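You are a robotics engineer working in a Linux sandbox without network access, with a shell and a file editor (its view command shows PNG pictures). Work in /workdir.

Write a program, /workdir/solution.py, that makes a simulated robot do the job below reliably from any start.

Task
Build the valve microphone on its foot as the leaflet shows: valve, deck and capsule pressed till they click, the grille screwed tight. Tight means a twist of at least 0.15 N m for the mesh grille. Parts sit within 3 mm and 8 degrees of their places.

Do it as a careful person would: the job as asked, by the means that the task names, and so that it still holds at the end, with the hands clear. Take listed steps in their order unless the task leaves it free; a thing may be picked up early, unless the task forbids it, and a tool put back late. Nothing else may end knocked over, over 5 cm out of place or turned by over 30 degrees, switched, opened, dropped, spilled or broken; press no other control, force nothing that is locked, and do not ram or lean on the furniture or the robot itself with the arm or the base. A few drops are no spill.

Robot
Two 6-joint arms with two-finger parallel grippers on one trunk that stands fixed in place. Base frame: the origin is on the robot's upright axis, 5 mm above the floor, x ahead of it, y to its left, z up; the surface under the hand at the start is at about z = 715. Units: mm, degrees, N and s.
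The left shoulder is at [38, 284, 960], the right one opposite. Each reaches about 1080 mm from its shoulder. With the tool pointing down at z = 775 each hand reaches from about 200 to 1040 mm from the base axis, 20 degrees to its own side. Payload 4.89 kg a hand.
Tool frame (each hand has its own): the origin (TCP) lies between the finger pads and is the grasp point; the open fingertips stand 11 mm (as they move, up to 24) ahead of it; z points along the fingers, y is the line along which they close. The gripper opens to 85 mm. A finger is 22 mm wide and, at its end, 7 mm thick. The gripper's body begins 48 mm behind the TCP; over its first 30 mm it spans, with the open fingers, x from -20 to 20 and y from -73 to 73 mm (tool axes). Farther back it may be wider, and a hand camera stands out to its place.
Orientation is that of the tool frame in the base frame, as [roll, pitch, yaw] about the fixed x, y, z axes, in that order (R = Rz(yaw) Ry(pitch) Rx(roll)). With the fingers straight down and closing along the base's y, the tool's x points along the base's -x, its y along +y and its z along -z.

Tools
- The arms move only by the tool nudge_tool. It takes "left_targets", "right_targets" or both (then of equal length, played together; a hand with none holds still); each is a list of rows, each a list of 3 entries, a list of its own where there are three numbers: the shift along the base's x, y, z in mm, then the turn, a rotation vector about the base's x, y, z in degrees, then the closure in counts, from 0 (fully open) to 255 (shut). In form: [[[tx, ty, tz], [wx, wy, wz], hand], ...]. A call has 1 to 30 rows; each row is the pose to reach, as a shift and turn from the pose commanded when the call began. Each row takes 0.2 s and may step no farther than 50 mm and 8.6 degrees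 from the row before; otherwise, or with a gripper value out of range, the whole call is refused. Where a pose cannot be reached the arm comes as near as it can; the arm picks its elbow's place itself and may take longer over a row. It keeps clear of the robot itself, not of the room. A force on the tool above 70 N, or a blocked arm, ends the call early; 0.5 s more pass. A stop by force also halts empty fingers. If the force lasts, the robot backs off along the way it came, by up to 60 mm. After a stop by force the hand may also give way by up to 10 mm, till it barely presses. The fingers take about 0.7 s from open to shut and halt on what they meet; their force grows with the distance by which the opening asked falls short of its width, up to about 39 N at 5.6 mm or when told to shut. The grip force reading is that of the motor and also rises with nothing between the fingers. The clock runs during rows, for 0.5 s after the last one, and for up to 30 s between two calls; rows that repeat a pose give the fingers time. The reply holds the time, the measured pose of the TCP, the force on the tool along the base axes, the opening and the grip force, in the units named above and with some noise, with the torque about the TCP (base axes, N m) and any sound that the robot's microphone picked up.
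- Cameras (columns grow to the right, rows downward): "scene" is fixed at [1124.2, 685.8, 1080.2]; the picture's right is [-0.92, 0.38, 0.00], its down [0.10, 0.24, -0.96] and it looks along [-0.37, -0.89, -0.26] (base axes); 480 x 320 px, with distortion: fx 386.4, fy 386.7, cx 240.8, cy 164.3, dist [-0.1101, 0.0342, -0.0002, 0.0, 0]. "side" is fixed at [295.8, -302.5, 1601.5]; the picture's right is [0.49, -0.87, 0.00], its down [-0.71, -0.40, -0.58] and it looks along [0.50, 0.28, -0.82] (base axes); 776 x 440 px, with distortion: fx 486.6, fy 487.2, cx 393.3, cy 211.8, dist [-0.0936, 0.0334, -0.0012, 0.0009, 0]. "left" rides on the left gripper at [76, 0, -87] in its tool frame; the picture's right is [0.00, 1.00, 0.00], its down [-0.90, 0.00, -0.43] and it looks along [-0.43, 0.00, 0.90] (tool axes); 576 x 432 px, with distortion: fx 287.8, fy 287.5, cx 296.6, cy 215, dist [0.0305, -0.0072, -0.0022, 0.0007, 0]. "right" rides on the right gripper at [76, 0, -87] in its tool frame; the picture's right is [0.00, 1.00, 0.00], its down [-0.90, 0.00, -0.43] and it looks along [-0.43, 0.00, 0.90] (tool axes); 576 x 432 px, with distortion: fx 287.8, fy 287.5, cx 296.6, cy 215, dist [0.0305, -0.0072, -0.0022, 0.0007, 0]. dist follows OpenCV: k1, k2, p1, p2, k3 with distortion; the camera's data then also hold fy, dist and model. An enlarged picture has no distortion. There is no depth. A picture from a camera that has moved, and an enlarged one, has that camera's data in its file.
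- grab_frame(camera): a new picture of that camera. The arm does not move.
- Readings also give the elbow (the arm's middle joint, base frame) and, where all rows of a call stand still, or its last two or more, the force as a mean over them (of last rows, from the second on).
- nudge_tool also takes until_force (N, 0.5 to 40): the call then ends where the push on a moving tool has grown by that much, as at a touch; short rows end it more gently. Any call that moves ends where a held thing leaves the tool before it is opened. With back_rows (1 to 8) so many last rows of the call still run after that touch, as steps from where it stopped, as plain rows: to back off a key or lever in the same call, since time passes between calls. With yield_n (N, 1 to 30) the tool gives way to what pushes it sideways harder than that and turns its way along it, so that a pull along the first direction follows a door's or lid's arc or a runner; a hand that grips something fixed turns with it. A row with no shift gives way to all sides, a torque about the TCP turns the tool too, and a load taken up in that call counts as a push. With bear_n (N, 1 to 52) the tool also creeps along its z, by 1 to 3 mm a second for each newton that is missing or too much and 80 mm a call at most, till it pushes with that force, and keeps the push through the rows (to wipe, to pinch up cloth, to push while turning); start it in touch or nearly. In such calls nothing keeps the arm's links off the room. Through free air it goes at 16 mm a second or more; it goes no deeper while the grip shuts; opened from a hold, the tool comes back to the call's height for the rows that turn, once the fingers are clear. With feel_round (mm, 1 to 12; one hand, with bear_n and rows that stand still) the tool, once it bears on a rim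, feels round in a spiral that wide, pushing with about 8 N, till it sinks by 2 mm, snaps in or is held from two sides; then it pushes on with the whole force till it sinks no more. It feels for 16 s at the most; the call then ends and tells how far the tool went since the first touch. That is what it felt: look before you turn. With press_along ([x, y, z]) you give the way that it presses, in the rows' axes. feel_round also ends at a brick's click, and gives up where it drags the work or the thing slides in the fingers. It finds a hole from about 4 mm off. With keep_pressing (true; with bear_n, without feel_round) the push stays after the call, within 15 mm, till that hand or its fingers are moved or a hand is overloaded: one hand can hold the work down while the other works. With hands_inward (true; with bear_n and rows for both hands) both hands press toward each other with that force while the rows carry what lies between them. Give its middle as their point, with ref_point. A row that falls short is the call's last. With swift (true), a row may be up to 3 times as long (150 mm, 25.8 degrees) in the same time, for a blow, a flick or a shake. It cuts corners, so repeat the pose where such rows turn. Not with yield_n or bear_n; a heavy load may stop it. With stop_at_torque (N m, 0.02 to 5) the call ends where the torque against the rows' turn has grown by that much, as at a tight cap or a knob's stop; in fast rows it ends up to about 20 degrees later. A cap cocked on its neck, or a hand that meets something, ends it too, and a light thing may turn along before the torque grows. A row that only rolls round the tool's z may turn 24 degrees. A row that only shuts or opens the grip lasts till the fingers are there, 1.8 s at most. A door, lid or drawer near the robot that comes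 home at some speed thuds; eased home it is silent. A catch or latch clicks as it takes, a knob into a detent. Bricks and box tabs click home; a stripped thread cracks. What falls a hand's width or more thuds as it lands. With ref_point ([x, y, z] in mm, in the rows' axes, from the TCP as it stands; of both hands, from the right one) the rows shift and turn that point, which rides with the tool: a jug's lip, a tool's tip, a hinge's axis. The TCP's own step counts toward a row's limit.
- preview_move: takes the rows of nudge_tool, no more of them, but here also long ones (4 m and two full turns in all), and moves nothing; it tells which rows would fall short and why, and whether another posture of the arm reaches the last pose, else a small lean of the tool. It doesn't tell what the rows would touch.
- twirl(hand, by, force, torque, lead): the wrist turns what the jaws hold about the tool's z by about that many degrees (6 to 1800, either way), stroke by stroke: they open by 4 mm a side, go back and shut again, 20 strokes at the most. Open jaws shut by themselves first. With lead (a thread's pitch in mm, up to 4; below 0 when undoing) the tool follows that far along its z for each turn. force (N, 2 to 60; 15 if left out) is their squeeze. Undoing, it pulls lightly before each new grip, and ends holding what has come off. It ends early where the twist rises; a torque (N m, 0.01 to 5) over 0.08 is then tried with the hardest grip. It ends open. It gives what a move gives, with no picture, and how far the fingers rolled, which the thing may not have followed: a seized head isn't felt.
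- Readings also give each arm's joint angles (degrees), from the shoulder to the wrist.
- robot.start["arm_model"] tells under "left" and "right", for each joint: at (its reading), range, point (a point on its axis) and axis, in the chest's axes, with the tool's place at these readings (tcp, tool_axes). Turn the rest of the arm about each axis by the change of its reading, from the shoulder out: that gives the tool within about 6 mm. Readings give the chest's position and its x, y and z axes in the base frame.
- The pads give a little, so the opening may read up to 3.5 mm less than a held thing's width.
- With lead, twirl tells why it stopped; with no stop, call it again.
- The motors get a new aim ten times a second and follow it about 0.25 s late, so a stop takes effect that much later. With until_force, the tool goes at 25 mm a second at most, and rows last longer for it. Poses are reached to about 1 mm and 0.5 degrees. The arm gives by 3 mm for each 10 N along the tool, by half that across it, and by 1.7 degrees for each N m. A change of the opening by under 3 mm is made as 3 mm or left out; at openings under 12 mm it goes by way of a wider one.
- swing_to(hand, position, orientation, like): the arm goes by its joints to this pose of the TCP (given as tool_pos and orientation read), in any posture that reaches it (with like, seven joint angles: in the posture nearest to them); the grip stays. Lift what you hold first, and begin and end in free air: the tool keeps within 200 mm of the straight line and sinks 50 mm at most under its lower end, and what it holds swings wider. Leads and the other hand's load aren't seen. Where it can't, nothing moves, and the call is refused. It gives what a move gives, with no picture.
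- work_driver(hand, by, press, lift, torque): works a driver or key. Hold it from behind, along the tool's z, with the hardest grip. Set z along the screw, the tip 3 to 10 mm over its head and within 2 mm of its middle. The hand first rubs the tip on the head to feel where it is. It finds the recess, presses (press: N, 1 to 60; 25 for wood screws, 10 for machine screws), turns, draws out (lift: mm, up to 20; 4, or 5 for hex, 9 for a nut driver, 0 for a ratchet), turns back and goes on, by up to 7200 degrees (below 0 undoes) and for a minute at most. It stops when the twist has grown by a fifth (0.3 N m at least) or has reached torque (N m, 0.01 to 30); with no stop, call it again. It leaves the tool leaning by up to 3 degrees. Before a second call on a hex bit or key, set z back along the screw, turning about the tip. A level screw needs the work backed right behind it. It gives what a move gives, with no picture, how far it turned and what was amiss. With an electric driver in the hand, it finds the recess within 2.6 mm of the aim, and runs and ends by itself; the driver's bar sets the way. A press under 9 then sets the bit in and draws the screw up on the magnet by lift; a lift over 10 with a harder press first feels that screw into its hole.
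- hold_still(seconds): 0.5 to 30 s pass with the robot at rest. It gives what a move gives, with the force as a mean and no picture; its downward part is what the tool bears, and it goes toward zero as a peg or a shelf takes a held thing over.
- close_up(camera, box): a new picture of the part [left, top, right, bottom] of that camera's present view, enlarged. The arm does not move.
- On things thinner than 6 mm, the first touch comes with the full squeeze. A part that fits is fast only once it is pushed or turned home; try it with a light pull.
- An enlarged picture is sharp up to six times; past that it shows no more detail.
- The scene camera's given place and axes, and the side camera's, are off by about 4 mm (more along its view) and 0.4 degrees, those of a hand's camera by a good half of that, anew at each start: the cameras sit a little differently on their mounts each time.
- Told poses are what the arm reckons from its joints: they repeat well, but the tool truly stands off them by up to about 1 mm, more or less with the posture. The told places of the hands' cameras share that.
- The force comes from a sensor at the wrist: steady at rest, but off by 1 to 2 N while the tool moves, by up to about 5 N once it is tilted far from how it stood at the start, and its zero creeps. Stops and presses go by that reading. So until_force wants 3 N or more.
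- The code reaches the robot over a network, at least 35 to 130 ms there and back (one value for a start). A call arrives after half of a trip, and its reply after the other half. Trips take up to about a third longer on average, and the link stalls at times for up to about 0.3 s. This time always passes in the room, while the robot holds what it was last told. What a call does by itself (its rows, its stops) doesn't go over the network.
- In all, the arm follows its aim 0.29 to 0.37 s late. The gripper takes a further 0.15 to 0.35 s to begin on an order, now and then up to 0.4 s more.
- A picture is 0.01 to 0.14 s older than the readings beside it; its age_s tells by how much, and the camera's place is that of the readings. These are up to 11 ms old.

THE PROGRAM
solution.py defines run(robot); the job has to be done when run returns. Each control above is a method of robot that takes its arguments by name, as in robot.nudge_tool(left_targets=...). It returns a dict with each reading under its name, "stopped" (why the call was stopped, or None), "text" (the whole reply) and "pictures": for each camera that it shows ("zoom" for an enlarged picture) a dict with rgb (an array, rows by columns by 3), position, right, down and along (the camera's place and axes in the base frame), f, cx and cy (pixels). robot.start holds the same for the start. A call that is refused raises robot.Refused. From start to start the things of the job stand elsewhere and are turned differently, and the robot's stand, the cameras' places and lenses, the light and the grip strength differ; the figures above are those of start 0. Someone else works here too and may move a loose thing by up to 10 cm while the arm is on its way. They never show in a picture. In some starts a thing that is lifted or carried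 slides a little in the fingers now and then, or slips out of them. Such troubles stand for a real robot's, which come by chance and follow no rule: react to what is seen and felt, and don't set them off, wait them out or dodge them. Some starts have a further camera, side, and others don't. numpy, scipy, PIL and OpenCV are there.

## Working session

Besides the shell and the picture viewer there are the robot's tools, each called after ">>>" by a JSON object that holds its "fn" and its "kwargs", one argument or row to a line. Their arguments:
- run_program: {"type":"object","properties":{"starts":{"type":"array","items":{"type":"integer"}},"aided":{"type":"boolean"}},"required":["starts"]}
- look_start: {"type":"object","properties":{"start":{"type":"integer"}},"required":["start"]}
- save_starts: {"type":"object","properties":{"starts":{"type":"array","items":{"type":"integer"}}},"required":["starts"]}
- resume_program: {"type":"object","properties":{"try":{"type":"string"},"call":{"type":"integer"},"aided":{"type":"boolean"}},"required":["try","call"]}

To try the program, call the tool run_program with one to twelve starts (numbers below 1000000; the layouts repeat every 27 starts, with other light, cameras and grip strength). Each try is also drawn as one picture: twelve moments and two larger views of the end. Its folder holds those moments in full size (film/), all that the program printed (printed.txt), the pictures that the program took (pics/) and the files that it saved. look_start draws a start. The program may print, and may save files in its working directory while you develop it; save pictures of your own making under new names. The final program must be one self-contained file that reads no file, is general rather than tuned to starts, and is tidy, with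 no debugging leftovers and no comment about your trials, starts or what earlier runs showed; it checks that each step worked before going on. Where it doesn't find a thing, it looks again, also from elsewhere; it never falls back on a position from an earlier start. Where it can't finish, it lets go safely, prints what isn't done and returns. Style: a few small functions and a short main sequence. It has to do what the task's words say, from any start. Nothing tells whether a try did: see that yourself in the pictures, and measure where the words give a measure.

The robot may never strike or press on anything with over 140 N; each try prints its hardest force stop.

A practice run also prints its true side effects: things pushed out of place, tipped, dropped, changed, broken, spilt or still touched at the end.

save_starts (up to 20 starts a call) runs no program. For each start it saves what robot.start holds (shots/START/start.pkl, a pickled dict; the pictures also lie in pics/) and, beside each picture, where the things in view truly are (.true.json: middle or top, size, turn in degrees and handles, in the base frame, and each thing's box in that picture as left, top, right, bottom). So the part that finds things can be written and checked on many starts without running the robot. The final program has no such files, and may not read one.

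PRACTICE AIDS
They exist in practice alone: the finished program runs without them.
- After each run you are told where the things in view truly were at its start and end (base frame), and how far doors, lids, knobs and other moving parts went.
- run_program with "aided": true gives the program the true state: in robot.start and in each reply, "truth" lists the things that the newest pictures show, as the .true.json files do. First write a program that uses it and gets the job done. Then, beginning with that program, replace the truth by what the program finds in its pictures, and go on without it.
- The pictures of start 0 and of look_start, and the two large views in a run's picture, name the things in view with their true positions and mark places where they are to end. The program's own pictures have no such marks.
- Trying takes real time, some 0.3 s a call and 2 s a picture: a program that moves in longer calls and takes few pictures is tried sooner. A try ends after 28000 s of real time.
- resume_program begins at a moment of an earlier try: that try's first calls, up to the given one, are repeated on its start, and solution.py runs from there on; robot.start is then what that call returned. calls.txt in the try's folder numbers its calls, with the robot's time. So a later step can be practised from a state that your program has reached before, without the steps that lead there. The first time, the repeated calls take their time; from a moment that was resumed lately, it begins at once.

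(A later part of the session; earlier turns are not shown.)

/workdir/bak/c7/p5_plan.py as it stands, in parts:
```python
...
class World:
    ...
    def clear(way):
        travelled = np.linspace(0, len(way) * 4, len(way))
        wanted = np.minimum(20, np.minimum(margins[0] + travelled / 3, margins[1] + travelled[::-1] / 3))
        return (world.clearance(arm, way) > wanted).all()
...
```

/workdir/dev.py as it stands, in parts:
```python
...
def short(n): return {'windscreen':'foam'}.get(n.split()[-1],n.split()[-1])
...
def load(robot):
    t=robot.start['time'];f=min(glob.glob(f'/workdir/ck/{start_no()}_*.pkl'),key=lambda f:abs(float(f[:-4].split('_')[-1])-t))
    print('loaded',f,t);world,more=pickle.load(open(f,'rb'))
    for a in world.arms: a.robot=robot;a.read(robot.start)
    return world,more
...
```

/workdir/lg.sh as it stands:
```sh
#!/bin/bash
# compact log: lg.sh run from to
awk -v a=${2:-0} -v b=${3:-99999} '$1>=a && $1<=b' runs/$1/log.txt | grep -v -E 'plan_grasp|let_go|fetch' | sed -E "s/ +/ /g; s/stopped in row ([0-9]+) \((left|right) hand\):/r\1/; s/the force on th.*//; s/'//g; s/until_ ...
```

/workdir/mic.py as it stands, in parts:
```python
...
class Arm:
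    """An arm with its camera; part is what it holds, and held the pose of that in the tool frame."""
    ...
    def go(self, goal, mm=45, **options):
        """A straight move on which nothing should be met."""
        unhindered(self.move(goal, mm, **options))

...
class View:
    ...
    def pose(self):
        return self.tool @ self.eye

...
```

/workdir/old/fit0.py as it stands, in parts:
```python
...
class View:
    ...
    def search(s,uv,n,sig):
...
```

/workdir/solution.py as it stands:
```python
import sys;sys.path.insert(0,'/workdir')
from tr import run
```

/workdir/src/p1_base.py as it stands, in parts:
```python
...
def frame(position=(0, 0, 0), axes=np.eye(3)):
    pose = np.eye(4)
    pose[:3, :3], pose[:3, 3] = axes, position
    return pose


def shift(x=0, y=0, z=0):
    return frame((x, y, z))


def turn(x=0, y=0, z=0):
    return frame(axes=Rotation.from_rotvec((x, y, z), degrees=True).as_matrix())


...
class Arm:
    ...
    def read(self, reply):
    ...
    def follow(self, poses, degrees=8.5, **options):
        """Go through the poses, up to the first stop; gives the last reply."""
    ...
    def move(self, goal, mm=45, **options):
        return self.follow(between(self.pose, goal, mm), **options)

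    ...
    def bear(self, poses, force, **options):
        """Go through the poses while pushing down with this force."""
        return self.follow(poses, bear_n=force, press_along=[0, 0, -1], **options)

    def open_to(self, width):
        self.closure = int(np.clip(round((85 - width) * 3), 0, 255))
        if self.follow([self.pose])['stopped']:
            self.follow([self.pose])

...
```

```bash
cd /workdir; cat ex5.py; ls runs | tail -25 | tr '\n' ' '; W=170 ./lg.sh 051_start2 427 464
```

```text
from dev import *
def run(robot):
    robot.start['pictures']=pickle.load(open('/workdir/shots/1/start.pkl','rb'))['pictures']
    arm=Arm(robot,'left');arm.closure=255
    def rows(*rr,**k):
        r=arm.read(robot.nudge_tool(left_targets=[[[0,0,z],[0,0,a],arm.closure] for z,a in rr],**k));return ' '.join(re.findall('heard:.*',r['text']))
    b0=bearing(arm.pose[:3,0]);ang=lambda:(b0-bearing(arm.pose[:3,0])+180)%360-180
    rows((-3,0),(-6,0),(-9,0),(-9,0))
    def sweep(d,n,lim):
        out=[]
        for k in range(n):
            h=rows((0,d/2),(0,d),(0,d));out.append('%.1f:%.2f%s'%(ang(),arm.torque[2],h))
            if abs(arm.torque[2])>lim: break
        print(d,arm.force[2],*out)
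    sweep(1.5,8,9);sweep(-1.5,30,.5);sweep(1,10,9)
038_start8 039_start2 040_start2 041_start2 042_start2 043_start2 044_start2 045_start2 046_start2 047_start2 048_start0 048_start1 048_start11 048_start4 048_start6 048_start9 049_start1 050_start1 051_start10 051_start12 051_start2 051_start3 051_start5 051_start7 051_start8  427 786.0 > heard: pop l {bear_n: 12,stop_at_torque: 0.08} [767.8,224.6,898.8] F [-2.2,0.0,10.7] M [0.06,0.07,0.03] w 44.5 
 432 804.6 > l {bear_n: 12,stop_at_torque: 0.08} [767.6,224.8,899.1] F [-2.2,0.2,10.4] M [0.06,0.06,0.02] w 44.8 
 437 824.1 > l {bear_n: 12,stop_at_torque: 0.08} [767.4,224.6,898.3] F [-2.9,-0.2,10.7] M [0.33,0.04,0.04] w 45.2 
 442 839.5 > l {bear_n: 12,stop_at_torque: 0.08} [767.2,225.0,899.6] F [-0.4,-0.3,2.1] M [0.06,0.04,-0.1] w 44.8 r11 the torque grew by the amount asked; the commanded po
 447 848.8 > l {bear_n: 16} [767.2,224.7,898.8] F [-1.2,2.4,15.4] M [0.09,0.03,0.05] w 44.8 
 448 850.2 > l {bear_n: 16} [767.6,224.8,898.8] F [-0.6,-0.1,16.1] M [0.08,-0.04,0.13] w 44.8 
 449 851.7 > l {bear_n: 16} [767.8,224.8,898.8] F [-1.0,0.2,16.0] M [0.06,-0.01,0.12] w 44.8 
 450 853.1 > l {bear_n: 16} [767.2,224.8,898.8] F [2.0,-0.6,15.1] M [0.13,-0.05,0.09] w 44.8 
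 451 854.5 > l {bear_n: 16} [767.2,224.8,898.8] F [2.2,-0.2,15.2] M [0.08,-0.13,0.12] w 44.8 
 452 855.9 > l {bear_n: 16} [767.4,224.8,898.8] F [2.2,-0.6,14.9] M [0.13,-0.15,0.15] w 44.8 
 453 857.4 > l {bear_n: 16} [767.2,224.8,898.8] F [1.7,-0.5,17.1] M [0.12,-0.06,0.15] w 44.8 
 454 858.8 > l {bear_n: 16} [767.1,224.8,898.8] F [2.6,-0.1,15.2] M [0.07,-0.06,0.16] w 44.8 
 455 860.2 > l {bear_n: 16} [767.3,224.8,898.8] F [1.4,0.0,16.7] M [0.07,-0.21,0.17] w 44.8 
 456 861.6 > l {bear_n: 16} [767.2,224.8,898.8] F [2.2,-0.2,15.2] M [0.08,-0.1,0.18] w 44.8 
 457 863.0 > l {bear_n: 16} [767.3,224.8,898.8] F [1.8,1.8,15.1] M [0.27,-0.13,0.16] w 44.8 
 458 864.5 > l {bear_n: 16} [767.2,224.8,898.8] F [2.3,-0.5,15.1] M [0.15,-0.11,0.17] w 44.8 
 459 865.9 > l {bear_n: 16} [767.0,224.8,898.8] F [1.7,-0.1,17.0] M [0.07,-0.06,0.17] w 44.8 
 460 867.3 > l {bear_n: 16} [767.0,224.9,898.8] F [2.4,0.4,15.3] M [0.3,-0.08,0.18] w 44.8 
 461 868.8 > l {bear_n: 16} [767.5,224.7,898.7] F [-0.5,2.0,17.1] M [0.15,0.05,0.17] w 44.8 
 462 870.2 > l {bear_n: 16} [767.0,224.8,898.7] F [0.6,-0.3,16.8] M [0.05,-0.01,0.99] w 44.8 
 464 873.7 check_seat left grille 2.50
```

```bash
cd /workdir && ls ex*.py; for r in 040 041 042 043 044 045 046 047; do echo "== $r"; head -c 1500 runs/${r}_start2/printed.txt; done
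```

```text
ex1.py
ex3.py
ex4.py
ex5.py
== 040
--- force 3
close [] [767.2 225.  898.6] [ 0.2 -0.6  1.5] [0.1  0.03 0.01] 45.2
turn 16 ['heard: pop'] [767.6 224.8 898.5] [-0.5 -0.4  3.3] [ 0.13 -0.01  0.03] 45.2
turn 160 [] [767.5 225.2 898.1] [-5.2 -0.9  2.3] [0.09 0.28 0.03] 45.2
open ['heard: snap'] [767.5 225.3 898.1] [ 0.  -1.2  0.7] [0.19 0.   0.  ] 56.8
--- force 0
close [] [768.7 225.  898. ] [-0.2 -1.   1.2] [ 0.14 -0.03  0.01] 44.8
turn 16 ['heard: pop'] [767.5 225.  898.1] [ 0.6 -1.4  0.8] [0.17 0.02 0.03] 44.8
turn 160 [] [767.2 225.5 898.7] [-7.1  2.  14.1] [0.33 0.18 0.03] 44.8
open [] [767.3 225.5 898.4] [-0.2 -1.2  0.5] [ 0.18 -0.02  0.  ] 57.2
--- force 10
close [] [768.5 224.3 893.2] [-0.2 -0.7  0.7] [ 0.11 -0.03  0.01] 44.5
turn 160 [] [766.7 225.8 892.5] [-6.7 -2.3  6. ] [0.15 0.22 0.03] 44.5
open [] [766.6 225.8 892.6] [-0.2 -0.8  0.1] [ 0.12 -0.02  0.01] 57.2
--- force 3
close [] [770.1 225.5 896.7] [ 0.1 -1.3  0.4] [0.17 0.02 0.01] 45.2
turn 160 [] [766.5 226.3 896.1] [-11.4  -3.8   3.5] [0.06 0.45 0.03] 45.2
open [] [767.3 226.3 896.2] [ 0.1 -0.8  0.3] [0.11 0.01 0.  ] 56.8
--- force 20
close [] [770.7 226.2 898.6] [-0.3 -1.3  0.6] [0.13 0.   0.01] 44.8
turn 160 [] [766.8 226.5 897.6] [-10.    0.3  19.7] [0.19 0.25 0.  ] 44.5
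open [] [766.7 226.5 898.2] [-0.2 -1.   0.4] [ 0.15 -0.03  0.02] 56.8
--- force 10
close [] [769.8 225.6 888.9] [ 0.  -0.9  0.5] [0.13 0.01 0.01] 44.8
turn 160 [] [767.1 226.1 889.2] [-13.5   2.7   4.5] [0.3  0.37 0.03] 44.8
open [] [765.8 226.6 888.7] [-0.1 -0.8  0.3] [ 0.12 == 041
touch [] [768.6 226.1 932.9] [-0.3 -0.6  0.7] [0.11 0.   0.01] | gril 885.0 [861.0, 909.0] t0 tube 819.0 [780.0, 859.0] t0
12 [] [767.9 226.  932.7] [ 0.4 -0.6 11.4] [0.1  0.05 0.02] | gril 885.0 [861.0, 909.0] t0 tube 819.0 [780.0, 859.0] t0
28 [] [768.3 225.9 932.5] [-2.2  0.5 28.7] [ 0.12  0.15 -0.01] | gril 885.0 [861.0, 908.0] t0 tube 819.0 [780.0, 859.0] t0
40 [] [768.6 226.1 931.4] [-3.2  0.4 40.8] [0.2  0.29 0.  ] | gril 884.0 [860.0, 907.0] t0 tube 819.0 [780.0, 859.0] t0
52 [] [768.9 226.1 931.3] [-3.3  0.4 51.3] [0.27 0.31 0.  ] | gril 883.0 [860.0, 907.0] t0 tube 819.0 [780.0, 859.0] t0
52 [] [768.3 226.1 931.3] [-0.8  0.8 53.5] [0.18 0.16 0.  ] | gril 884.0 [860.0, 907.0] t0 tube 819.0 [780.0, 859.0] t0
up [] [768.5 225.9 931.4] [ 2.1 -0.5 33.2] [ 0.05 -0.11  0.  ] | gril 884.0 [860.0, 907.0] t0 tube 819.0 [780.0, 859.0] t0
== 042
touch [] [768.2 225.7 933. ] [ 0.  -1.2  1. ] 0.02 | gril 885.0 [861.0, 909.0] foot 792.0 [729.0, 856.0]
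28 [] [768.1 225.8 932.5] [-2.6  0.1 29.3] 0.02 | gril 885.0 [861.0, 908.0] foot 792.0 [729.0, 856.0]
40 [] [768.7 225.7 931.4] [-3.9  0.4 40.4] 0.03 | gril 884.0 [860.0, 907.0] foot 792.0 [729.0, 856.0]
44 [] [768.7 225.9 931.4] [-4.6 -1.2 44.1] 0.03 | gril 884.0 [860.0, 907.0] foot 792.0 [729.0, 856.0]
up [] [766.6 226.9 939.2] [-0.3 -0.4 -0.5] 0.0 | gril 884.0 [859.0, 909.0] foot 792.0 [729.0, 856.0]
up [] [768.  225.7 961.3] [-0.5 -0.4 -0.3] 0.01 | gril 884.0 [859.0, 909.0] foot 792.0 [729.0, 856.0]
grip [] [767.8 226.2 898.4] [-0.1 -0.7  0.6] 0.02 | gril 884.0 [859.0, 909.0] foot 792.0 [729.0, 856.0]
pull [] [767.4 226.2 900. ] [-0.2 -0.2 -0.3] 0.02 | gril 885.0 [861.0, 910.0] foot 792.0 [729.0, 856.0]
pull [] [767.5 226.3 901.7] [-0.4 -0.7 -1.2] -0.01 | gril 887.0 [862.0, 912.0] foot 792.0 [729.0, 856.0]
pull [] [767.7 226.2 903.4] [-0.1 -0.6 -1.2] 0.0 | deck 864.0 [854.0, 873.0] gril 889.0 [864.0, 914.0] foot 792.0 [729.0, 856.0]
pull [] [767.7 226.3 905.9] [-0.4 -0.7 -1.2] 0.01 | deck 866.0 [857.0, 875.0] gril 891.0 [867.0, 916.0] foot 792.0 [729.0, 856.0]
open [] [767.6 226.3 905.9] [-0.2 -0.9  0. ] 0.01 | gril 885.0 [861.0, 909.0] foot 792.0 [729.0, 856.0]
touch [] [768.  225.5 933. ] [ 0.2 -0.8  1.7] 0.01 | gril 885.0 [861.0, 909.0] foot 792.0 [729.0, 856.0]
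28 [] [768.5 226.4 932.5] [-3.9 -0.6 27.6] -0.02 | gril 885.0 [861.0, 909.0] foot 792.0 [729.0, 856.0]
44== 043
close [767.2 225.  898.6] [ 0.2 -0.6  1.5] [0.1  0.03 0.01] 45.2 86.9
still [767.2 225.  898.6] [ 0.3 -1.   1.3] [0.15 0.04 0.01] 45.2 86.5
pull [767.3 225.1 900.7] [ 0.5 -1.1  0.2] [0.17 0.08 0.01] 45.2 86.0
pull [767.3 225.  902.6] [ 0.3 -0.8  0.3] [0.12 0.04 0.  ] 45.2 86.8
back [767.4 225.1 898.8] [ 0.1 -1.   0.6] [0.14 0.01 0.01] 45.2 86.7
push [767.5 225.1 898.8] [-1.9 -0.3 12.7] [0.13 0.16 0.  ] 45.2 86.6
turn 4 [767.7 224.9 898.8] [ 0.8 -1.  12.1] [0.17 0.   0.04] 45.2 86.3
turn 4 [767.7 224.8 898.8] [-1.4 -0.6 12.5] [0.2  0.07 0.02] 45.2 86.7
turn 4 [767.4 224.7 898.8] [-0.6 -1.  12.5] [0.18 0.12 0.03] 45.2 86.6
turn 4 [767.3 225.  898.7] [-0.9 -0.6 12.4] [0.17 0.14 0.03] 45.2 86.3
turn 32 heard: pop [767.3 225.  898.6] [-2.4 -0.7 12.4] [0.19 0.14 0.03] 45.2 85.6
turn 32 fast [767.3 225.  898.5] [-2.3 -0.8 12.3] [0.2  0.08 0.03] 45.2 86.1
still [767.4 225.  898.5] [-2.  -0.4 12.3] [0.14 0.12 0.02] 45.2 86.4
unpush [767.4 225.  898.5] [ 0.  -1.2  1. ] [ 0.18 -0.05  0.01] 45.2 86.2
turn 32 fast [767.3 225.  898.4] [ 0.  -0.7  1. ] [0.12 0.02 0.03] 45.2 86.3
still [767.3 225.  898.4] [-0.1 -0.7  0.8] [ 0.1  -0.01  0.  ] 45.2 86.3
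open heard: snap [767.3 225.  898.4] [ 0.  -0.7  0.9] [0.12 0.01 0.01] 56.8 0.1
back [767.3 225.1 898.4] [ 0.4 -1.   0.4] [0.16 0.06 0.01] 56.8 0.0
twirl heard: pop [767.1 225.1 898.4] [-0.1 -0.8  0.6] [ 0.16  0.04 -0.02] 44.8 85.4
001, 1.0]]
heard: pop
fingers rolled: 80.0
strokes: 2
stopped: it has come off its thread and is still held it has== 044
touch [768.2 225.7 933. ] [ 0.  -1.2  1. ] | [768.0, 226.0, 885.0] [861.0, 909.0]
44 [768.7 225.7 931.3] [-6.7  0.7 44.6] | [768.0, 226.0, 884.0] [860.0, 907.0]
up [767.2 226.7 938.8] [-0.2 -0.7 -0.6] | [769.0, 226.0, 884.0] [859.0, 909.0]
up [768.2 225.3 960.9] [ 0.1 -0.5 -0.2] | [769.0, 226.0, 884.0] [859.0, 909.0]
grip [767.8 225.8 898.5] [-0.3 -0.9  0.5] | [769.0, 225.0, 884.0] [859.0, 909.0]
in grip 10 [767.8 225.9 898.4] [-2.3 -0.2 10.4] | [769.0, 225.0, 884.0] [859.0, 909.0]
open [767.8 226.  898.4] [-0.3 -0.7  0.7] | [768.0, 226.0, 884.0] [860.0, 907.0]
grip [767.8 226.2 898.6] [-0.4 -0.6  0.1] | [768.0, 225.0, 884.0] [860.0, 907.0]
in grip 20 [767.8 226.1 898.5] [-4.3  0.3 19.5] | [768.0, 225.0, 884.0] [860.0, 907.0]
in grip 28 [767.9 226.1 898.4] [-6.6  1.  29.6] | [768.0, 225.0, 884.0] [860.0, 907.0]
in grip 36 [768.1 226.1 898.4] [-7.6  1.  36.8] | [768.0, 225.0, 884.0] [860.0, 907.0]
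in grip 44 [768.2 225.9 898.1] [-7.3  1.5 43.7] | [768.0, 225.0, 884.0] [860.0, 907.0]
open [768.4 226.2 898.2] [ 0.1 -0.5 -0.4] | [769.0, 226.0, 884.0] [860.0, 907.0]
== 045
grip [767.5 226.  898.5] [0.  1.7 0.6] | [768.0, 225.0, 885.0] [861.0, 909.0]
in grip 20 [767.8 226.1 898.2] [-3.9  1.  19.5] | [768.0, 226.0, 885.0] [861.0, 908.0]
in grip 36 [768.4 225.8 896.8] [-7.9  1.6 35. ] | [768.0, 225.0, 884.0] [860.0, 907.0]
in grip 44 [768.6 225.8 896.7] [-7.   2.  44.3] | [768.0, 225.0, 884.0] [860.0, 907.0]
in grip 52 [769.3 225.7 895.5] [-6.2  2.  51.6] | [769.0, 225.0, 884.0] [859.0, 908.0]
open [769.5 225.8 895.7] [-0.3 -0.3 -0.2] | [769.0, 225.0, 884.0] [859.0, 908.0]
grip [768.5 226.  898. ] [-0.2 -0.6 -0.4] | [769.0, 225.0, 884.0] [859.0, 909.0]
pull [768.1 225.9 899.4] [0.2 1.1 0.7] | [769.0, 225.0, 885.0] [861.0, 910.0]
pull [768.4 225.9 900.4] [ 0.4  2.5 -1.6] | [769.0, 225.0, 886.0] [862.0, 911.0]
open [768.4 225.5 901.9] [-0.1 -0.5  0.2] | [768.0, 226.0, 885.0] [861.0, 909.0]
== 046
close 898.6 [ 0.2 -0.6  1.5] 0.01 gril [863.0, 910.0] y-82.0 foot [729.0, 856.0] y-94.0
push 898.5 [-2.4 -0.4 13.1] 0.0
turn 96 heard: pop 898.2 [-2.1 -0.5 12.6] 0.05 gril [862.0, 910.0] y-178.0 foot [729.0, 856.0] y-94.0
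unpush 898.2 [ 0.3 -0.7  1.2] 0.03
open heard: snap 898.2 [-0.1 -0.7  0.9] 0.02
back 898.3 [ 0.  -0.8  0.9] 0.02
close 898.5 [ 0.2 -0.9  1.2] 0.01
pull 898.5 [  0.6  -1.3 -15.9] 0.02 gril [862.0, 910.0] y-178.0 foot [729.0, 856.0] y-94.0
back 898.5 [-2.8 -1.   1. ] 0.01 gril [862.0, 910.0] y-178.0 foot [729.0, 856.0] y-94.0
push 898.4 [-5.1 -0.4  8.6] 0.02
turn 96 898.2 [-4.9 -0.3  8.2] 0.03 gril [862.0, 909.0] y85.0 foot [729.0, 856.0] y-94.0
unpush 898.2 [-2.8 -1.   1. ] 0.03
pull 898.3 [ -0.1  -1.7 -12.3] 0.02 gril [862.0, 909.0] y85.0 foot [729.0, 856.0] y-94.0
back 898.2 [-2.9 -1.   0.8] 0.02 gril [862.0, 909.0] y85.0 foot [729.0, 856.0] y-94.0
bear 898.2 [-8.   0.  21.4] 0.03 gril [862.0, 909.0] y85.0 foot [729.0, 856.0] y-94.0
bear 898.2 [-9.7  0.6 31.2] 0.02 gril [862.0, 909.0] y85.0 foot [729.0, 856.0] y-94.0
bear 898.1 [-8.5  0.5 38.6] 0.03 gril [862.0, 909.0] y85.0 foot [729.0, 856.0] y-94.0
bear 898.2 [-1.6 -0.9  5.8] 0.03 gril [862.0, 909.0] y85.0 foot [729.0, 856.0] y-94.0
open 898.5 [ 0.4 -1.2  0.5] 0.0 gril [862.0, 909.0] y85.0 foot [729.0, 856.0] y-94.0
== 047
close 898.6 [ 0.2 -0.9  1.3] 0.01 gril [863.0, 910.0] y-82.0 foot [729.0, 856.0] y-94.0
push 898.5 [-2.4 -0.3 12.8] 0.0
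turn 96 heard: pop 898.2 [-2.1 -0.9 13.1] 0.04 gril [862.0, 910.0] y-178.0 foot [729.0, 856.0] y-94.0
unpush 898.2 [ 0.2 -0.8  1.6] 0.02
pull 904.2 [-0.1 -0.9 -0.4] 0.0 deck [856.0, 873.0] y-94.0 gril [868.0, 915.0] y-178.0 foot [729.0, 856.0] y-94.0
back 899.7 [ 0.  -0.9  3.2] 0.0 gril [864.0, 911.0] y-178.0 foot [729.0, 856.0] y-94.0
bear 899.5 [-3.1 -0.3 21. ] 0.01 gril [863.0, 911.0] y-178.0 foot [729.0, 856.0] y-94.0
bear 899.6 [-5.3  0.5 30.8] 0.02 gril [863.0, 911.0] y-178.0 foot [729.0, 856.0] y-94.0
bear 897.9 [-6.8  0.2 36.6] 0.01 gril [862.0, 910.0] y-178.0 foot [729.0, 856.0] y-94.0
bear 898.0 [ 0.4 -1.2  5.2] 0.01 gril [862.0, 910.0] y-178.0 foot [729.0, 856.0] y-94.0
open 898.0 [ 0.6 -1.2  0.9] 0.01 gril [862.0, 910.0] y-178.0 foot [729.0, 856.0] y-94.0
back 896.4 [ 0.  -1.2  1.1] 0.01
close 896.7 [ 0.6 -1.1  1.2] 0.01
pull 902.0 [ 0.4 -1.  -1.1] 0.01 deck [855.0, 872.0] y-94.0 gril [868.0, 915.0] y-178.0 foot [729.0, 856.0] y-94.0
back 898.0 [-0.1 -1.   3.5] 0.02 gril [864.0, 911.0] y-178.0 foot [729.0, 856.0] y-94.0
open 896.4 [ 0.3 -0.6  0.9] 0.0 gril [864.0, 911.0] y-178.0 foot [729.0, 856.0] y-94.0
```

```bash
cd /workdir && for r in 048_start0 048_start1 048_start4 048_start6 048_start9 048_start11 051_start2 051_start5 051_start8 051_start10 051_start12; do python3 - $r <<'E'
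import sys,re
L=open(f'/workdir/runs/{sys.argv[1]}/log.txt').read().split('\n');part='';out=[];prev=''
for l in L:
    m=re.search('===== (\w+)',l)
    if m: part=m[1]
    if part in('valve','deck','capsule') and 'heard' in l:
        out.append(part[0]+':'+re.search(r'heard: (\w+)',l)[1]+re.search(r'\{.*\}',l)[0].replace("'",'').replace('until_force','uf'))
    if part=='grille':
        if 'stop_at_torque' in l: out.append('P' if 'pop' in l else '.')
        elif 'pop' in l: out.append('p')
        if 'snap' in l: out.append('s')
print(sys.argv[1],' '.join(out))
E
done
```

```text
048_start0 v:snap{bear_n: 52} d:snap{uf: 9} c:snap{bear_n: 44} p s . . . . . . . .
048_start1 v:snap{bear_n: 28} d:snap{bear_n: 28} c:snap{bear_n: 28} . . P s . . .
048_start4 v:snap{bear_n: 44} d:snap{bear_n: 36} c:snap{bear_n: 44} p s . . . . . . . . .
048_start6 v:snap{bear_n: 36} d:snap{bear_n: 36} c:snap{bear_n: 44} . . P s . . . . . . . . .
048_start9 v:snap{bear_n: 12} d:snap{bear_n: 20} c:snap{bear_n: 28} . . P s . . . . .
048_start11 v:snap{bear_n: 12} d:snap{uf: 9} c:snap{bear_n: 44} p s . . . . . . . . . .
051_start2 v:snap{uf: 17} d:snap{bear_n: 36} c:snap{bear_n: 36} p s P s P s P . . . . . . . . . .
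051_start5 v:snap{bear_n: 44} d:snap{bear_n: 12} c:snap{bear_n: 36} p s . . . . .
051_start8 v:snap{uf: 17} d:snap{bear_n: 36} c:snap{bear_n: 12} p s . . . .
051_start10 v:snap{bear_n: 12} d:snap{bear_n: 20} c:thud{} c:snap{bear_n: 9, feel_round: 2.5} . . . . . . . .
051_start12 v:snap{bear_n: 20} d:snap{bear_n: 12} c:snap{bear_n: 52} p s . . . . . .<stdin>:4: SyntaxWarning: invalid escape sequence '\w'
<stdin>:4: SyntaxWarning: invalid escape sequence '\w'
<stdin>:4: SyntaxWarning: invalid escape sequence '\w'
<stdin>:4: SyntaxWarning: invalid escape sequence '\w'
<stdin>:4: SyntaxWarning: invalid escape sequence '\w'
<stdin>:4: SyntaxWarning: invalid escape sequence '\w'
<stdin>:4: SyntaxWarning: invalid escape sequence '\w'
<stdin>:4: SyntaxWarning: invalid escape sequence '\w'
<stdin>:4: SyntaxWarning: invalid escape sequence '\w'
<stdin>:4: SyntaxWarning: invalid escape sequence '\w'
<stdin>:4: SyntaxWarning: invalid escape sequence '\w'
```

```bash
cd /workdir && for r in 048_start0 048_start1 048_start9 048_start11 051_start5 051_start8 051_start10 051_start12; do echo == $r; awk '/===== grille/{f=1} /screw/{f=0} f' runs/$r/log.txt | grep -E ">|check_seat grille" | tail -5 | sed -E "s/ +/ /g; s/stopped in row ([0-9]+).*/r\1/; s/'//g; s/until_force/uf/; s/, /,/g" | cut -c1-140; done
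```

```text
== 048_start0
 404 670.8 > heard: pop r {uf: 4} [814.0,-59.7,915.4] F [0.2,0.6,-1.0] M [-0.08,0.01,0.02] w 50.3 r6
 405 672.1 > heard: snap r {} [814.0,-59.6,915.5] F [-0.1,0.7,0.4] M [-0.09,-0.03,0.01] w 63.2 
 407 673.5 fit#170 check_seat grille 1 0.67 [0.03 0.14 0.05] [-0.05 -0.1 0. ] sw 0.35
== 048_start1
 442 698.7 > l {uf: 4} [827.2,92.1,912.1] F [1.2,0.5,1.4] M [-0.1,0.11,0.01] w 46.8 r5
 445 701.5 fit#179 check_seat grille 1 0.78 [ 0.27 0.37 -0.87] [ 0.08 -0.15 0. ] sw 0.05
== 048_start9
 402 691.1 > r {uf: 4} [735.6,-131.2,888.7] F [-1.7,-0.8,1.3] M [0.03,-0.15,0.04] w 43.9 r5
 405 694.3 fit#170 check_seat grille 1 0.77 [0.09 0.07 0.3 ] [ 0.02 -0.04 0. ] sw 0.05
== 048_start11
 452 842.0 > heard: pop l {uf: 4} [759.5,-122.8,926.0] F [0.0,0.0,-0.1] M [-0.03,0.0,-0.01] w 49.3 r5
 453 843.4 > heard: snap l {} [759.5,-122.8,926.0] F [-0.4,0.2,-0.3] M [-0.04,-0.07,-0.02] w 61.2 
 455 844.9 fit#201 check_seat grille 1 0.67 [ 0.28 0.09 -0.45] [ 0.04 0.36 -0. ] sw 0.11
== 051_start5
 375 633.5 > l {uf: 3} [685.8,268.3,741.7] F [3.0,-0.8,-0.3] M [0.02,0.38,-0.2] w 45.3 r7
 401 691.9 > heard: pop l {uf: 4} [859.5,231.5,898.2] F [0.7,0.8,0.3] M [-0.09,0.05,-0.09] w 45.3 r5
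 402 693.4 > heard: snap l {} [859.5,231.5,898.2] F [0.7,0.5,0.3] M [-0.08,0.04,-0.06] w 57.9 
 404 695.2 fit#170 check_seat grille 1 0.78 [-0.2 0.19 0.43] [-0.28 -0.14 -0. ] sw -0.09
== 051_start8
 758 1467.8 > l {uf: 3} [581.1,-6.5,760.5] F [-0.5,0.0,1.1] M [0.03,-0.16,0.05] w 43.2 r6
 806 1548.7 > l {uf: 3} [535.2,-47.6,741.8] F [-2.1,1.8,2.4] M [0.02,-0.37,0.37] w 43.2 r8
 831 1598.8 > heard: pop l {uf: 4} [730.4,-65.1,895.2] F [-1.4,0.1,-3.6] M [-0.14,-0.38,0.04] w 44.5 r6
 832 1600.3 > heard: snap l {} [729.6,-64.4,895.3] F [-1.5,-0.1,-3.0] M [-0.09,-0.38,0.06] w 56.0 
 834 1602.0 fit#385 check_seat grille 1 0.70 [ 0.08 0.14 -0.1 ] [-0.05 0.04 -0. ] sw -0.35
== 051_start10
 548 1134.9 > r {uf: 4} [735.3,-77.7,904.7] F [-0.6,0.0,0.9] M [-0.06,-0.1,0.03] w 48.3 r6
 551 1138.2 fit#226 check_seat grille 1 0.80 [ 0.14 -0. 0.04] [-0.03 -0. 0. ] sw 0.02
== 051_start12
 549 1063.9 > l {uf: 4} [821.7,339.9,916.6] F [0.2,-0.5,0.2] M [0.04,0.01,0.0] w 45.5 r4
 550 1065.5 > l {uf: 9} [821.7,340.0,916.0] F [-0.3,0.1,-0.9] M [-0.02,-0.04,-0.01] w 45.5 r4
 551 1067.5 > heard: pop l {uf: 9} [821.5,340.1,912.1] F [-0.4,-0.4,0.6] M [0.03,0.01,0.0] w 45.5 r6
 552 1069.0 > heard: snap l {} [821.5,340.1,912.1] F [-0.2,-0.4,-0.3] M [0.06,-0.05,0.0] w 58.3 
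 554 1070.7 fit#186 check_seat grille 1 0.83 [-0.25 -0.34 -0.51] [-0.31 -0.01 -0. ] sw 0.28
```

```bash
cd /workdir && cat > ex6.py <<'E'
from dev import *
def setup(robot,side='left'):
    robot.start['pictures']=pickle.load(open('/workdir/shots/1/start.pkl','rb'))['pictures']
    arm=Arm(robot,side);read=arm.read;H=[]
    def read2(r):
        H.extend(re.findall('heard:.*',r['text']));return read(r)
    arm.read=read2
    def say(tag,truth=False):
        t=''
        if truth:
            r=robot.grab_frame(camera='scene');T=r['truth'];T=T['things'] if isinstance(T,dict) else T
            t=' '.join(f"{short(x['name'])[:4]}{x.get('foot_top_z')}" for x in T if short(x['name']) in('deck','grille','capsule'))
        print(tag,*H,arm.pose[:3,3],arm.force,arm.torque[2],t,flush=True);H.clear()
    return arm,say
def run(robot):
    arm,say=setup(robot);arm.closure=85;home=arm.pose
    say('start',1)
    for up in (2,12,30,60):
        arm.go(home,mm=3);arm.open_to(0);say('close')
        arm.move(shift(z=up)@home,mm=2.5,until_force=8);say(f'up {up}',1)
        if arm.pose[2,3]<home[2,3]+1: print('FAST');break
        arm.move(shift(z=-3)@home,mm=2.5,until_force=4);say('back')
        for f in (20,36,44): arm.bear([arm.pose]*8,f);say(f'bear {f}')
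        arm.open_to(57);say('open',1)
        arm.go(shift(z=7)@home,mm=10);arm.go(shift(z=7)@home,mm=10)
E
printf "import sys;sys.path.insert(0,'/workdir')\nfrom ex6 import run\n" > solution.py
```

```text
(no output)
```

>>> {"fn": "resume_program", "kwargs": {
  "try": "051_start2",
  "call": 428,
  "aided": true
}}

```text
start 2: the program ran to its end; ended at 792 s after 5 calls; force stops 0; side effects: vm grille is still touched; picture: runs/052_start2/film.png
truly, at the start (base frame, mm): transformer can middle [950.0, 403.0, 727.0], turned 88.0 degrees; round circuit card middle [825.0, 444.0, 731.0], turned 58.0 degrees; trim ring middle [659.0, 118.0, 733.0], turned 88.0 degrees; body tube middle [797.0, -22.0, 757.0], turned -81.0 degrees; foam windscreen middle [869.0, 133.0, 754.0], turned -94.0 degrees; miniature valve middle [773.0, 329.0, 750.0], turned -94.0 degrees; capsule deck middle [636.0, 278.0, 725.0], turned -41.0 degrees; microphone capsule middle [954.0, 306.0, 726.0], turned -149.0 degrees; mesh grille middle [713.0, -22.0, 741.0], turned -88.0 degrees; microphone foot middle [767.0, 225.0, 792.0], turned -94.0 degrees; capsule holder middle [876.0, 323.0, 734.0], turned -94.0 degrees; microphone job board middle [792.0, 223.0, 723.0], turned -94.0 degrees
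truly, at the end (base frame, mm): transformer can middle [767.0, 224.0, 787.0], turned -105.0 degrees; round circuit card middle [767.0, 225.0, 804.0], turned 86.0 degrees; trim ring middle [767.0, 225.0, 775.0], turned 171.0 degrees; body tube middle [767.0, 225.0, 819.0], turned -82.0 degrees; foam windscreen middle [870.0, 133.0, 754.0], turned -94.0 degrees; miniature valve middle [767.0, 225.0, 821.0], turned -99.0 degrees; capsule deck middle [768.0, 224.0, 858.0], turned -94.0 degrees; microphone capsule middle [768.0, 224.0, 869.0], turned -153.0 degrees; mesh grille middle [767.0, 224.0, 884.0], turned -60.0 degrees; microphone foot middle [767.0, 224.0, 792.0], turned -94.0 degrees; microphone job board middle [793.0, 223.0, 723.0], turned -94.0 degrees; capsule holder middle [876.0, 323.0, 734.0], turned -94.0 degrees; microphone leaflet middle [1120.0, 288.0, 850.0], turned -99.0 degrees; yellow duster middle [928.0, -107.0, 734.0], its own corners [[923.0, -201.0, 718.0], [915.0, -95.0, 718.0], [1001.0, -15.0, 718.0], [988.0, -192.0, 718.0]], 30% lying open
start [767.5 224.4 898.6] [ 0.  -0.3  0.2] 0.01 deck[850.0, 867.0] caps[860.0, 878.0] gril[861.0, 908.0]
close [767.4 224.4 898.8] [-0.2 -0.1  0.5] 0.02 
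up 2 [767.4 224.4 898.8] [-0.3 -0.7  3.1] 0.01 deck[850.0, 867.0] caps[860.0, 878.0] gril[861.0, 908.0]
FAST
```

```bash
cd /workdir && sed -i "s/    say('start',1)/    arm.go(shift(z=9)@home,mm=5);say('start',1)/" ex6.py
```

```text
(no output)
```

>>> {"fn": "resume_program", "kwargs": {
  "try": "051_start2",
  "call": 428,
  "aided": true
}}

```text
start 2: the program ran to its end; ended at 854 s after 50 calls; force stops 0; side effects: none; picture: runs/053_start2/film.png
truly, at the start (base frame, mm): transformer can middle [950.0, 403.0, 727.0], turned 88.0 degrees; round circuit card middle [825.0, 444.0, 731.0], turned 58.0 degrees; trim ring middle [659.0, 118.0, 733.0], turned 88.0 degrees; body tube middle [797.0, -22.0, 757.0], turned -81.0 degrees; foam windscreen middle [869.0, 133.0, 754.0], turned -94.0 degrees; miniature valve middle [773.0, 329.0, 750.0], turned -94.0 degrees; capsule deck middle [636.0, 278.0, 725.0], turned -41.0 degrees; microphone capsule middle [954.0, 306.0, 726.0], turned -149.0 degrees; mesh grille middle [713.0, -22.0, 741.0], turned -88.0 degrees; microphone foot middle [767.0, 225.0, 792.0], turned -94.0 degrees; capsule holder middle [876.0, 323.0, 734.0], turned -94.0 degrees; microphone job board middle [792.0, 223.0, 723.0], turned -94.0 degrees
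truly, at the end (base frame, mm): trim ring middle [768.0, 224.0, 775.0], turned 171.0 degrees; body tube middle [768.0, 225.0, 819.0], turned -82.0 degrees; foam windscreen middle [870.0, 133.0, 754.0], turned -94.0 degrees; mesh grille middle [769.0, 224.0, 884.0], turned -60.0 degrees; microphone foot middle [768.0, 224.0, 792.0], turned -94.0 degrees; microphone job board middle [793.0, 223.0, 723.0], turned -94.0 degrees; capsule holder middle [877.0, 323.0, 734.0], turned -94.0 degrees; microphone leaflet middle [1120.0, 288.0, 850.0], turned -99.0 degrees; yellow duster middle [928.0, -107.0, 734.0], its own corners [[923.0, -201.0, 718.0], [915.0, -95.0, 718.0], [1001.0, -15.0, 718.0], [988.0, -192.0, 718.0]], 30% lying open
start [767.8 224.4 901.9] [ 0.2 -1.1 -0.1] 0.0 gril[861.0, 908.0]
close [767.5 224.5 899.2] [ 0.1 -1.1  0.5] 0.01 
up 2 [767.5 224.7 900.3] [-0.6 -0.9  1. ] 0.03 gril[862.0, 909.0]
back [767.4 224.6 900.3] [-0.2 -1.   1. ] 0.02 
bear 20 [767.7 224.6 900. ] [-3.7 -0.1 20.1] 0.04 
bear 36 [767.7 224.3 898.9] [-6.7  1.1 35.5] 0.02 
bear 44 [767.8 224.3 898.9] [-8.7  1.1 45.1] 0.02 
open [768.1 224.3 899. ] [-0.4 -0.6  0.2] 0.0 gril[861.0, 908.0]
close [767.4 224.5 898.5] [-0.1 -0.8  0.6] 0.02 
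up 12 [767.4 224.7 899.8] [-0.3 -1.   1.2] 0.01 gril[862.0, 910.0]
back [767.3 224.7 899.8] [ 0.3 -1.1  1.4] 0.0 
bear 20 [767.6 224.6 899.4] [-3.5  0.  20.3] 0.0 
bear 36 [767.5 224.4 898.2] [-6.4  0.6 35.6] 0.02 
bear 44 [767.5 224.3 898.1] [-6.5  0.9 42.8] 0.02 
open [767.8 224.4 898.2] [ 0.1 -0.6  0.3] 0.01 gril[861.0, 908.0]
close [767.8 224.3 898.7] [ 0.2 -0.7  0.6] 0.0 
up 30 [767.7 224.2 900.2] [ 0.5 -0.9  0.7] 0.0 gril[862.0, 910.0]
back [767.7 224.3 900.1] [ 0.  -0.7  1.4] 0.01 
bear 20 [768.  224.2 899.8] [-3.6  0.5 20. ] 0.02 
bear 36 [768.2 224.3 898.5] [-6.6  1.1 35.5] 0.01 
bear 44 [768.5 224.3 898.4] [-8.7  1.5 45.1] 0.01 
open [768.9 224.3 898.6] [-0.3 -0.4  0. ] 0.01 gril[861.0, 908.0]
close [767.7 224.3 898.6] [ 0.  -0.4  0.8] -0.01 
up 60 [767.8 224.4 899.9] [-0.3 -0.7  1.6] 0.0 gril[862.0, 910.0]
back [767.8 224.7 899.9] [-0.5 -0.6  1.6] 0.01 
bear 20 [768.3 224.8 899.5] [-3.4  0.2 18.4] 0.01 
bear 36 [768.1 224.4 898.1] [-7.7  0.9 35.7] 0.02 
bear 44 [768.4 224.3 898. ] [-9.2  1.6 43.4] 0.03 
open [768.5 224.3 898.1] [-0.3 -0.3  0.4] 0.01 gril[861.0, 908.0]
```

```bash
cd /workdir && sed -i "s/for up in (2,12,30,60)/for up in (12,30,60)/; s/mm=2.5,until_force=8)/mm=2.5)/; s/for f in (20,36,44)/for f in (44,)/" ex6.py && python3 - <<'E'
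s=open('/workdir/ex6.py').read()
s=s.replace("arm.open_to(57);say('open',1)","arm.open_to(57);say('open',1)\n        if arm.clicks_owed<0: print('LATCHED');break")
open('/workdir/ex6.py','w').write(s)
E
```

```text
(no output)
```

>>> {"fn": "resume_program", "kwargs": {
  "try": "051_start2",
  "call": 428,
  "aided": true
}}

```text
start 2: the program ran to its end; ended at 839 s after 32 calls; force stops 0; side effects: none; picture: runs/054_start2/film.png
truly, at the start (base frame, mm): transformer can middle [950.0, 403.0, 727.0], turned 88.0 degrees; round circuit card middle [825.0, 444.0, 731.0], turned 58.0 degrees; trim ring middle [659.0, 118.0, 733.0], turned 88.0 degrees; body tube middle [797.0, -22.0, 757.0], turned -81.0 degrees; foam windscreen middle [869.0, 133.0, 754.0], turned -94.0 degrees; miniature valve middle [773.0, 329.0, 750.0], turned -94.0 degrees; capsule deck middle [636.0, 278.0, 725.0], turned -41.0 degrees; microphone capsule middle [954.0, 306.0, 726.0], turned -149.0 degrees; mesh grille middle [713.0, -22.0, 741.0], turned -88.0 degrees; microphone foot middle [767.0, 225.0, 792.0], turned -94.0 degrees; capsule holder middle [876.0, 323.0, 734.0], turned -94.0 degrees; microphone job board middle [792.0, 223.0, 723.0], turned -94.0 degrees
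truly, at the end (base frame, mm): trim ring middle [767.0, 224.0, 775.0], turned 171.0 degrees; body tube middle [768.0, 225.0, 819.0], turned -82.0 degrees; foam windscreen middle [870.0, 133.0, 754.0], turned -94.0 degrees; mesh grille middle [768.0, 224.0, 884.0], turned -60.0 degrees; microphone foot middle [768.0, 224.0, 792.0], turned -94.0 degrees; microphone job board middle [793.0, 223.0, 723.0], turned -94.0 degrees; capsule holder middle [877.0, 323.0, 734.0], turned -94.0 degrees; microphone leaflet middle [1120.0, 288.0, 850.0], turned -99.0 degrees; yellow duster middle [928.0, -107.0, 734.0], its own corners [[923.0, -201.0, 718.0], [915.0, -95.0, 718.0], [1001.0, -15.0, 718.0], [988.0, -192.0, 718.0]], 30% lying open
start [767.8 224.4 902. ] [ 0.5 -0.9  0.3] 0.0 gril[861.0, 908.0]
close [767.5 224.5 899.2] [ 0.1 -1.1  0.6] 0.01 
up 12 [767.5 224.7 910.4] [ 0.2 -0.6 -1. ] 0.0 deck[861.0, 878.0] gril[872.0, 919.0]
back [767.2 224.5 900.3] [-0.1 -1.   1.2] 0.01 
bear 44 [767.4 224.6 898.6] [-9.   1.2 43.4] 0.01 
open [767.7 224.6 898.7] [-0.2 -0.7  0.5] 0.02 gril[861.0, 908.0]
close [767.9 224.5 899.5] [-0.2 -0.8  0.7] 0.01 
up 30 [767.6 224.1 928.5] [-0.3 -0.9 -1.3] 0.0 deck[879.0, 896.0] gril[890.0, 937.0]
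back [767.4 224.3 900.8] [ 0.3 -0.6  0.3] 0.01 
bear 44 [767.5 224.4 899.2] [-9.1  1.5 43.3] 0.01 
open [767.8 224.5 899.3] [-0.4 -0.4  0.4] 0.01 gril[861.0, 908.0]
close [767.6 224.4 898.3] [-0.1 -0.7  0.5] 0.01 
up 60 [768.  224.9 958.5] [-0.2 -0.4 -1.2] -0.01 deck[910.0, 927.0] gril[921.0, 969.0]
back [767.3 224.7 899.4] [ 0.  -0.8  1.1] 0.01 
bear 44 [767.6 224.3 897.8] [-7.1  1.2 43.1] 0.02 
open [767.8 224.4 897.9] [ 0.  -0.5  0.5] 0.02 gril[861.0, 908.0]
```

```bash
cd /workdir && cat >> ex6.py <<'E'
def run(robot):
    arm,say=setup(robot);arm.closure=85;home=arm.pose
    arm.go(shift(z=9)@home,mm=5);say('start',1)
    stroke=np.array([shift(*home[:3,3])@turn(z=a)@frame(axes=home[:3,:3]) for a in range(0,233,8)])
    for k in range(5):
        arm.go(stroke[0],mm=3);arm.open_to(0)
        for a in (0,10,20):
            arm.bear(shift(z=(arm.pose-stroke[0])[2,3])@stroke[a:a+10],5);say(f'ccw {a*8+72}')
        arm.open_to(57);say('open',1)
        arm.follow(shift(z=5)@stroke[::-1])
        if arm.clicks_owed<0: print('LATCHED');break
E
```

```text
(no output)
```

>>> {"fn": "resume_program", "kwargs": {
  "try": "051_start2",
  "call": 428,
  "aided": true
}}

```text
start 2: the program ran to its end; ended at 885 s after 42 calls; force stops 0; side effects: none; picture: runs/055_start2/film.png
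truly, at the start (base frame, mm): transformer can middle [950.0, 403.0, 727.0], turned 88.0 degrees; round circuit card middle [825.0, 444.0, 731.0], turned 58.0 degrees; trim ring middle [659.0, 118.0, 733.0], turned 88.0 degrees; body tube middle [797.0, -22.0, 757.0], turned -81.0 degrees; foam windscreen middle [869.0, 133.0, 754.0], turned -94.0 degrees; miniature valve middle [773.0, 329.0, 750.0], turned -94.0 degrees; capsule deck middle [636.0, 278.0, 725.0], turned -41.0 degrees; microphone capsule middle [954.0, 306.0, 726.0], turned -149.0 degrees; mesh grille middle [713.0, -22.0, 741.0], turned -88.0 degrees; microphone foot middle [767.0, 225.0, 792.0], turned -94.0 degrees; capsule holder middle [876.0, 323.0, 734.0], turned -94.0 degrees; microphone job board middle [792.0, 223.0, 723.0], turned -94.0 degrees
truly, at the end (base frame, mm): trim ring middle [767.0, 224.0, 775.0], turned 171.0 degrees; body tube middle [767.0, 225.0, 819.0], turned -82.0 degrees; foam windscreen middle [870.0, 133.0, 754.0], turned -94.0 degrees; mesh grille middle [768.0, 224.0, 886.0], turned 19.0 degrees; microphone foot middle [768.0, 224.0, 792.0], turned -94.0 degrees; microphone job board middle [793.0, 223.0, 723.0], turned -94.0 degrees; capsule holder middle [876.0, 323.0, 734.0], turned -94.0 degrees; microphone leaflet middle [1120.0, 288.0, 850.0], turned -99.0 degrees; yellow duster middle [928.0, -107.0, 734.0], its own corners [[923.0, -201.0, 718.0], [915.0, -95.0, 718.0], [1001.0, -15.0, 718.0], [988.0, -192.0, 718.0]], 30% lying open
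start [767.8 224.4 902. ] [ 0.5 -0.9  0.3] 0.0 gril[861.0, 908.0]
ccw 72 [767.7 224.8 899.3] [-0.5 -0.5  6. ] -0.01 
ccw 152 [767.2 224.8 899.4] [0.7 2.  6. ] -0.01 
ccw 232 [767.  225.  899.7] [-1.3  1.7  6.2] -0.01 
open [766.9 225.  899.6] [ 0.2 -0.4  0.2] 0.02 gril[861.0, 909.0]
ccw 72 [767.1 224.3 899.2] [-1.   2.   6.3] -0.01 
ccw 152 [767.6 224.  899.4] [-0.7  0.   4. ] -0.02 
ccw 232 [768.  224.4 899.6] [-0.7 -0.3  4.2] -0.01 
open [767.9 224.4 899.6] [ 0.  -0.5  0.2] 0.02 gril[862.0, 909.0]
ccw 72 [767.8 224.6 899.3] [-0.9 -0.4  4.7] -0.02 
ccw 152 [767.3 224.4 899.7] [-1.9  1.6  4.4] -0.01 
ccw 232 [767.1 224.2 899.9] [-1.3  2.   6.8] -0.01 
open [767.1 224.2 899.9] [ 0.  -0.4  0.3] 0.01 gril[863.0, 910.0]
ccw 72 [767.4 224.  898.7] [-1.2 -0.4  5. ] 0.0 
ccw 152 [767.8 224.5 898.6] [ 0.8 -0.6  4. ] -0.02 
ccw 232 [767.4 224.7 898.6] [ 0.9 -0.8  4.5] -0.01 
open [767.3 224.7 898.6] [-0.2 -0.6  0.3] 0.0 gril[863.0, 910.0]
ccw 72 [767.9 224.1 899.2] [-0.5 -0.1  4.5] -0.01 
ccw 152 [768.  224.8 899.1] [-0.1 -1.   5.1] 0.0 
ccw 232 [767.3 224.4 899.1] [-1.5 -0.3  6.5] -0.02 
open [767.2 224.4 899.1] [ 0.  -0.7  0.3] -0.01 gril[863.0, 910.0]
```

```bash
cd /workdir && cat >> ex6.py <<'E'
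def run(robot):
    arm,say=setup(robot);arm.closure=85;home=frame((767.5,224.5,899),arm.pose[:3,:3])
    arm.go(home,mm=3);arm.open_to(0)
    arm.move(shift(z=5)@home,mm=1.5);say('up 5',1)
    arm.move(shift(z=60)@home,mm=5);say('up 60',1)
    away=frame((713,60,960),home[:3,:3]);arm.go(away);arm.go(shift(z=-180)@away);arm.move(shift(z=-220)@away,mm=3,until_force=4);arm.open_to(60);say('put',1)
    arm.go(away);arm.go(shift(z=60)@home);arm.open_to(0)
    arm.move(shift(z=-8)@home,mm=2.5,until_force=4);say('touch',1)
    for f in (20,44,52): arm.bear([arm.pose]*8,f);say(f'bear {f}')
    for _ in range(2): arm.go(shift(z=40)@home,mm=10)
    say('off',1)
    arm.open_to(50);deck=frame((767.5,224.5,860.5+23.4),home[:3,:3])
    for up in (3,12,40):
        arm.move(deck,mm=3,until_force=5);arm.open_to(0);say('grip %.1f'%arm.width)
        arm.move(shift(z=up)@deck,mm=2);say(f'up {up}',1)
        arm.move(shift(z=-3)@deck,mm=2,until_force=4);say('back')
        arm.open_to(50);arm.go(shift(z=40)@home,mm=10);say('open');arm.open_to(0)
        arm.move(shift(z=-8)@home,mm=2.5,until_force=4);say('touch',1)
        for f in (20,44): arm.bear([arm.pose]*8,f);say(f'bear {f}')
        for _ in range(2): arm.go(shift(z=40)@home,mm=10)
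        arm.open_to(50);say('off',1)
        if arm.clicks_owed<0: print('LATCHED');break
E
```

```text
(no output)
```

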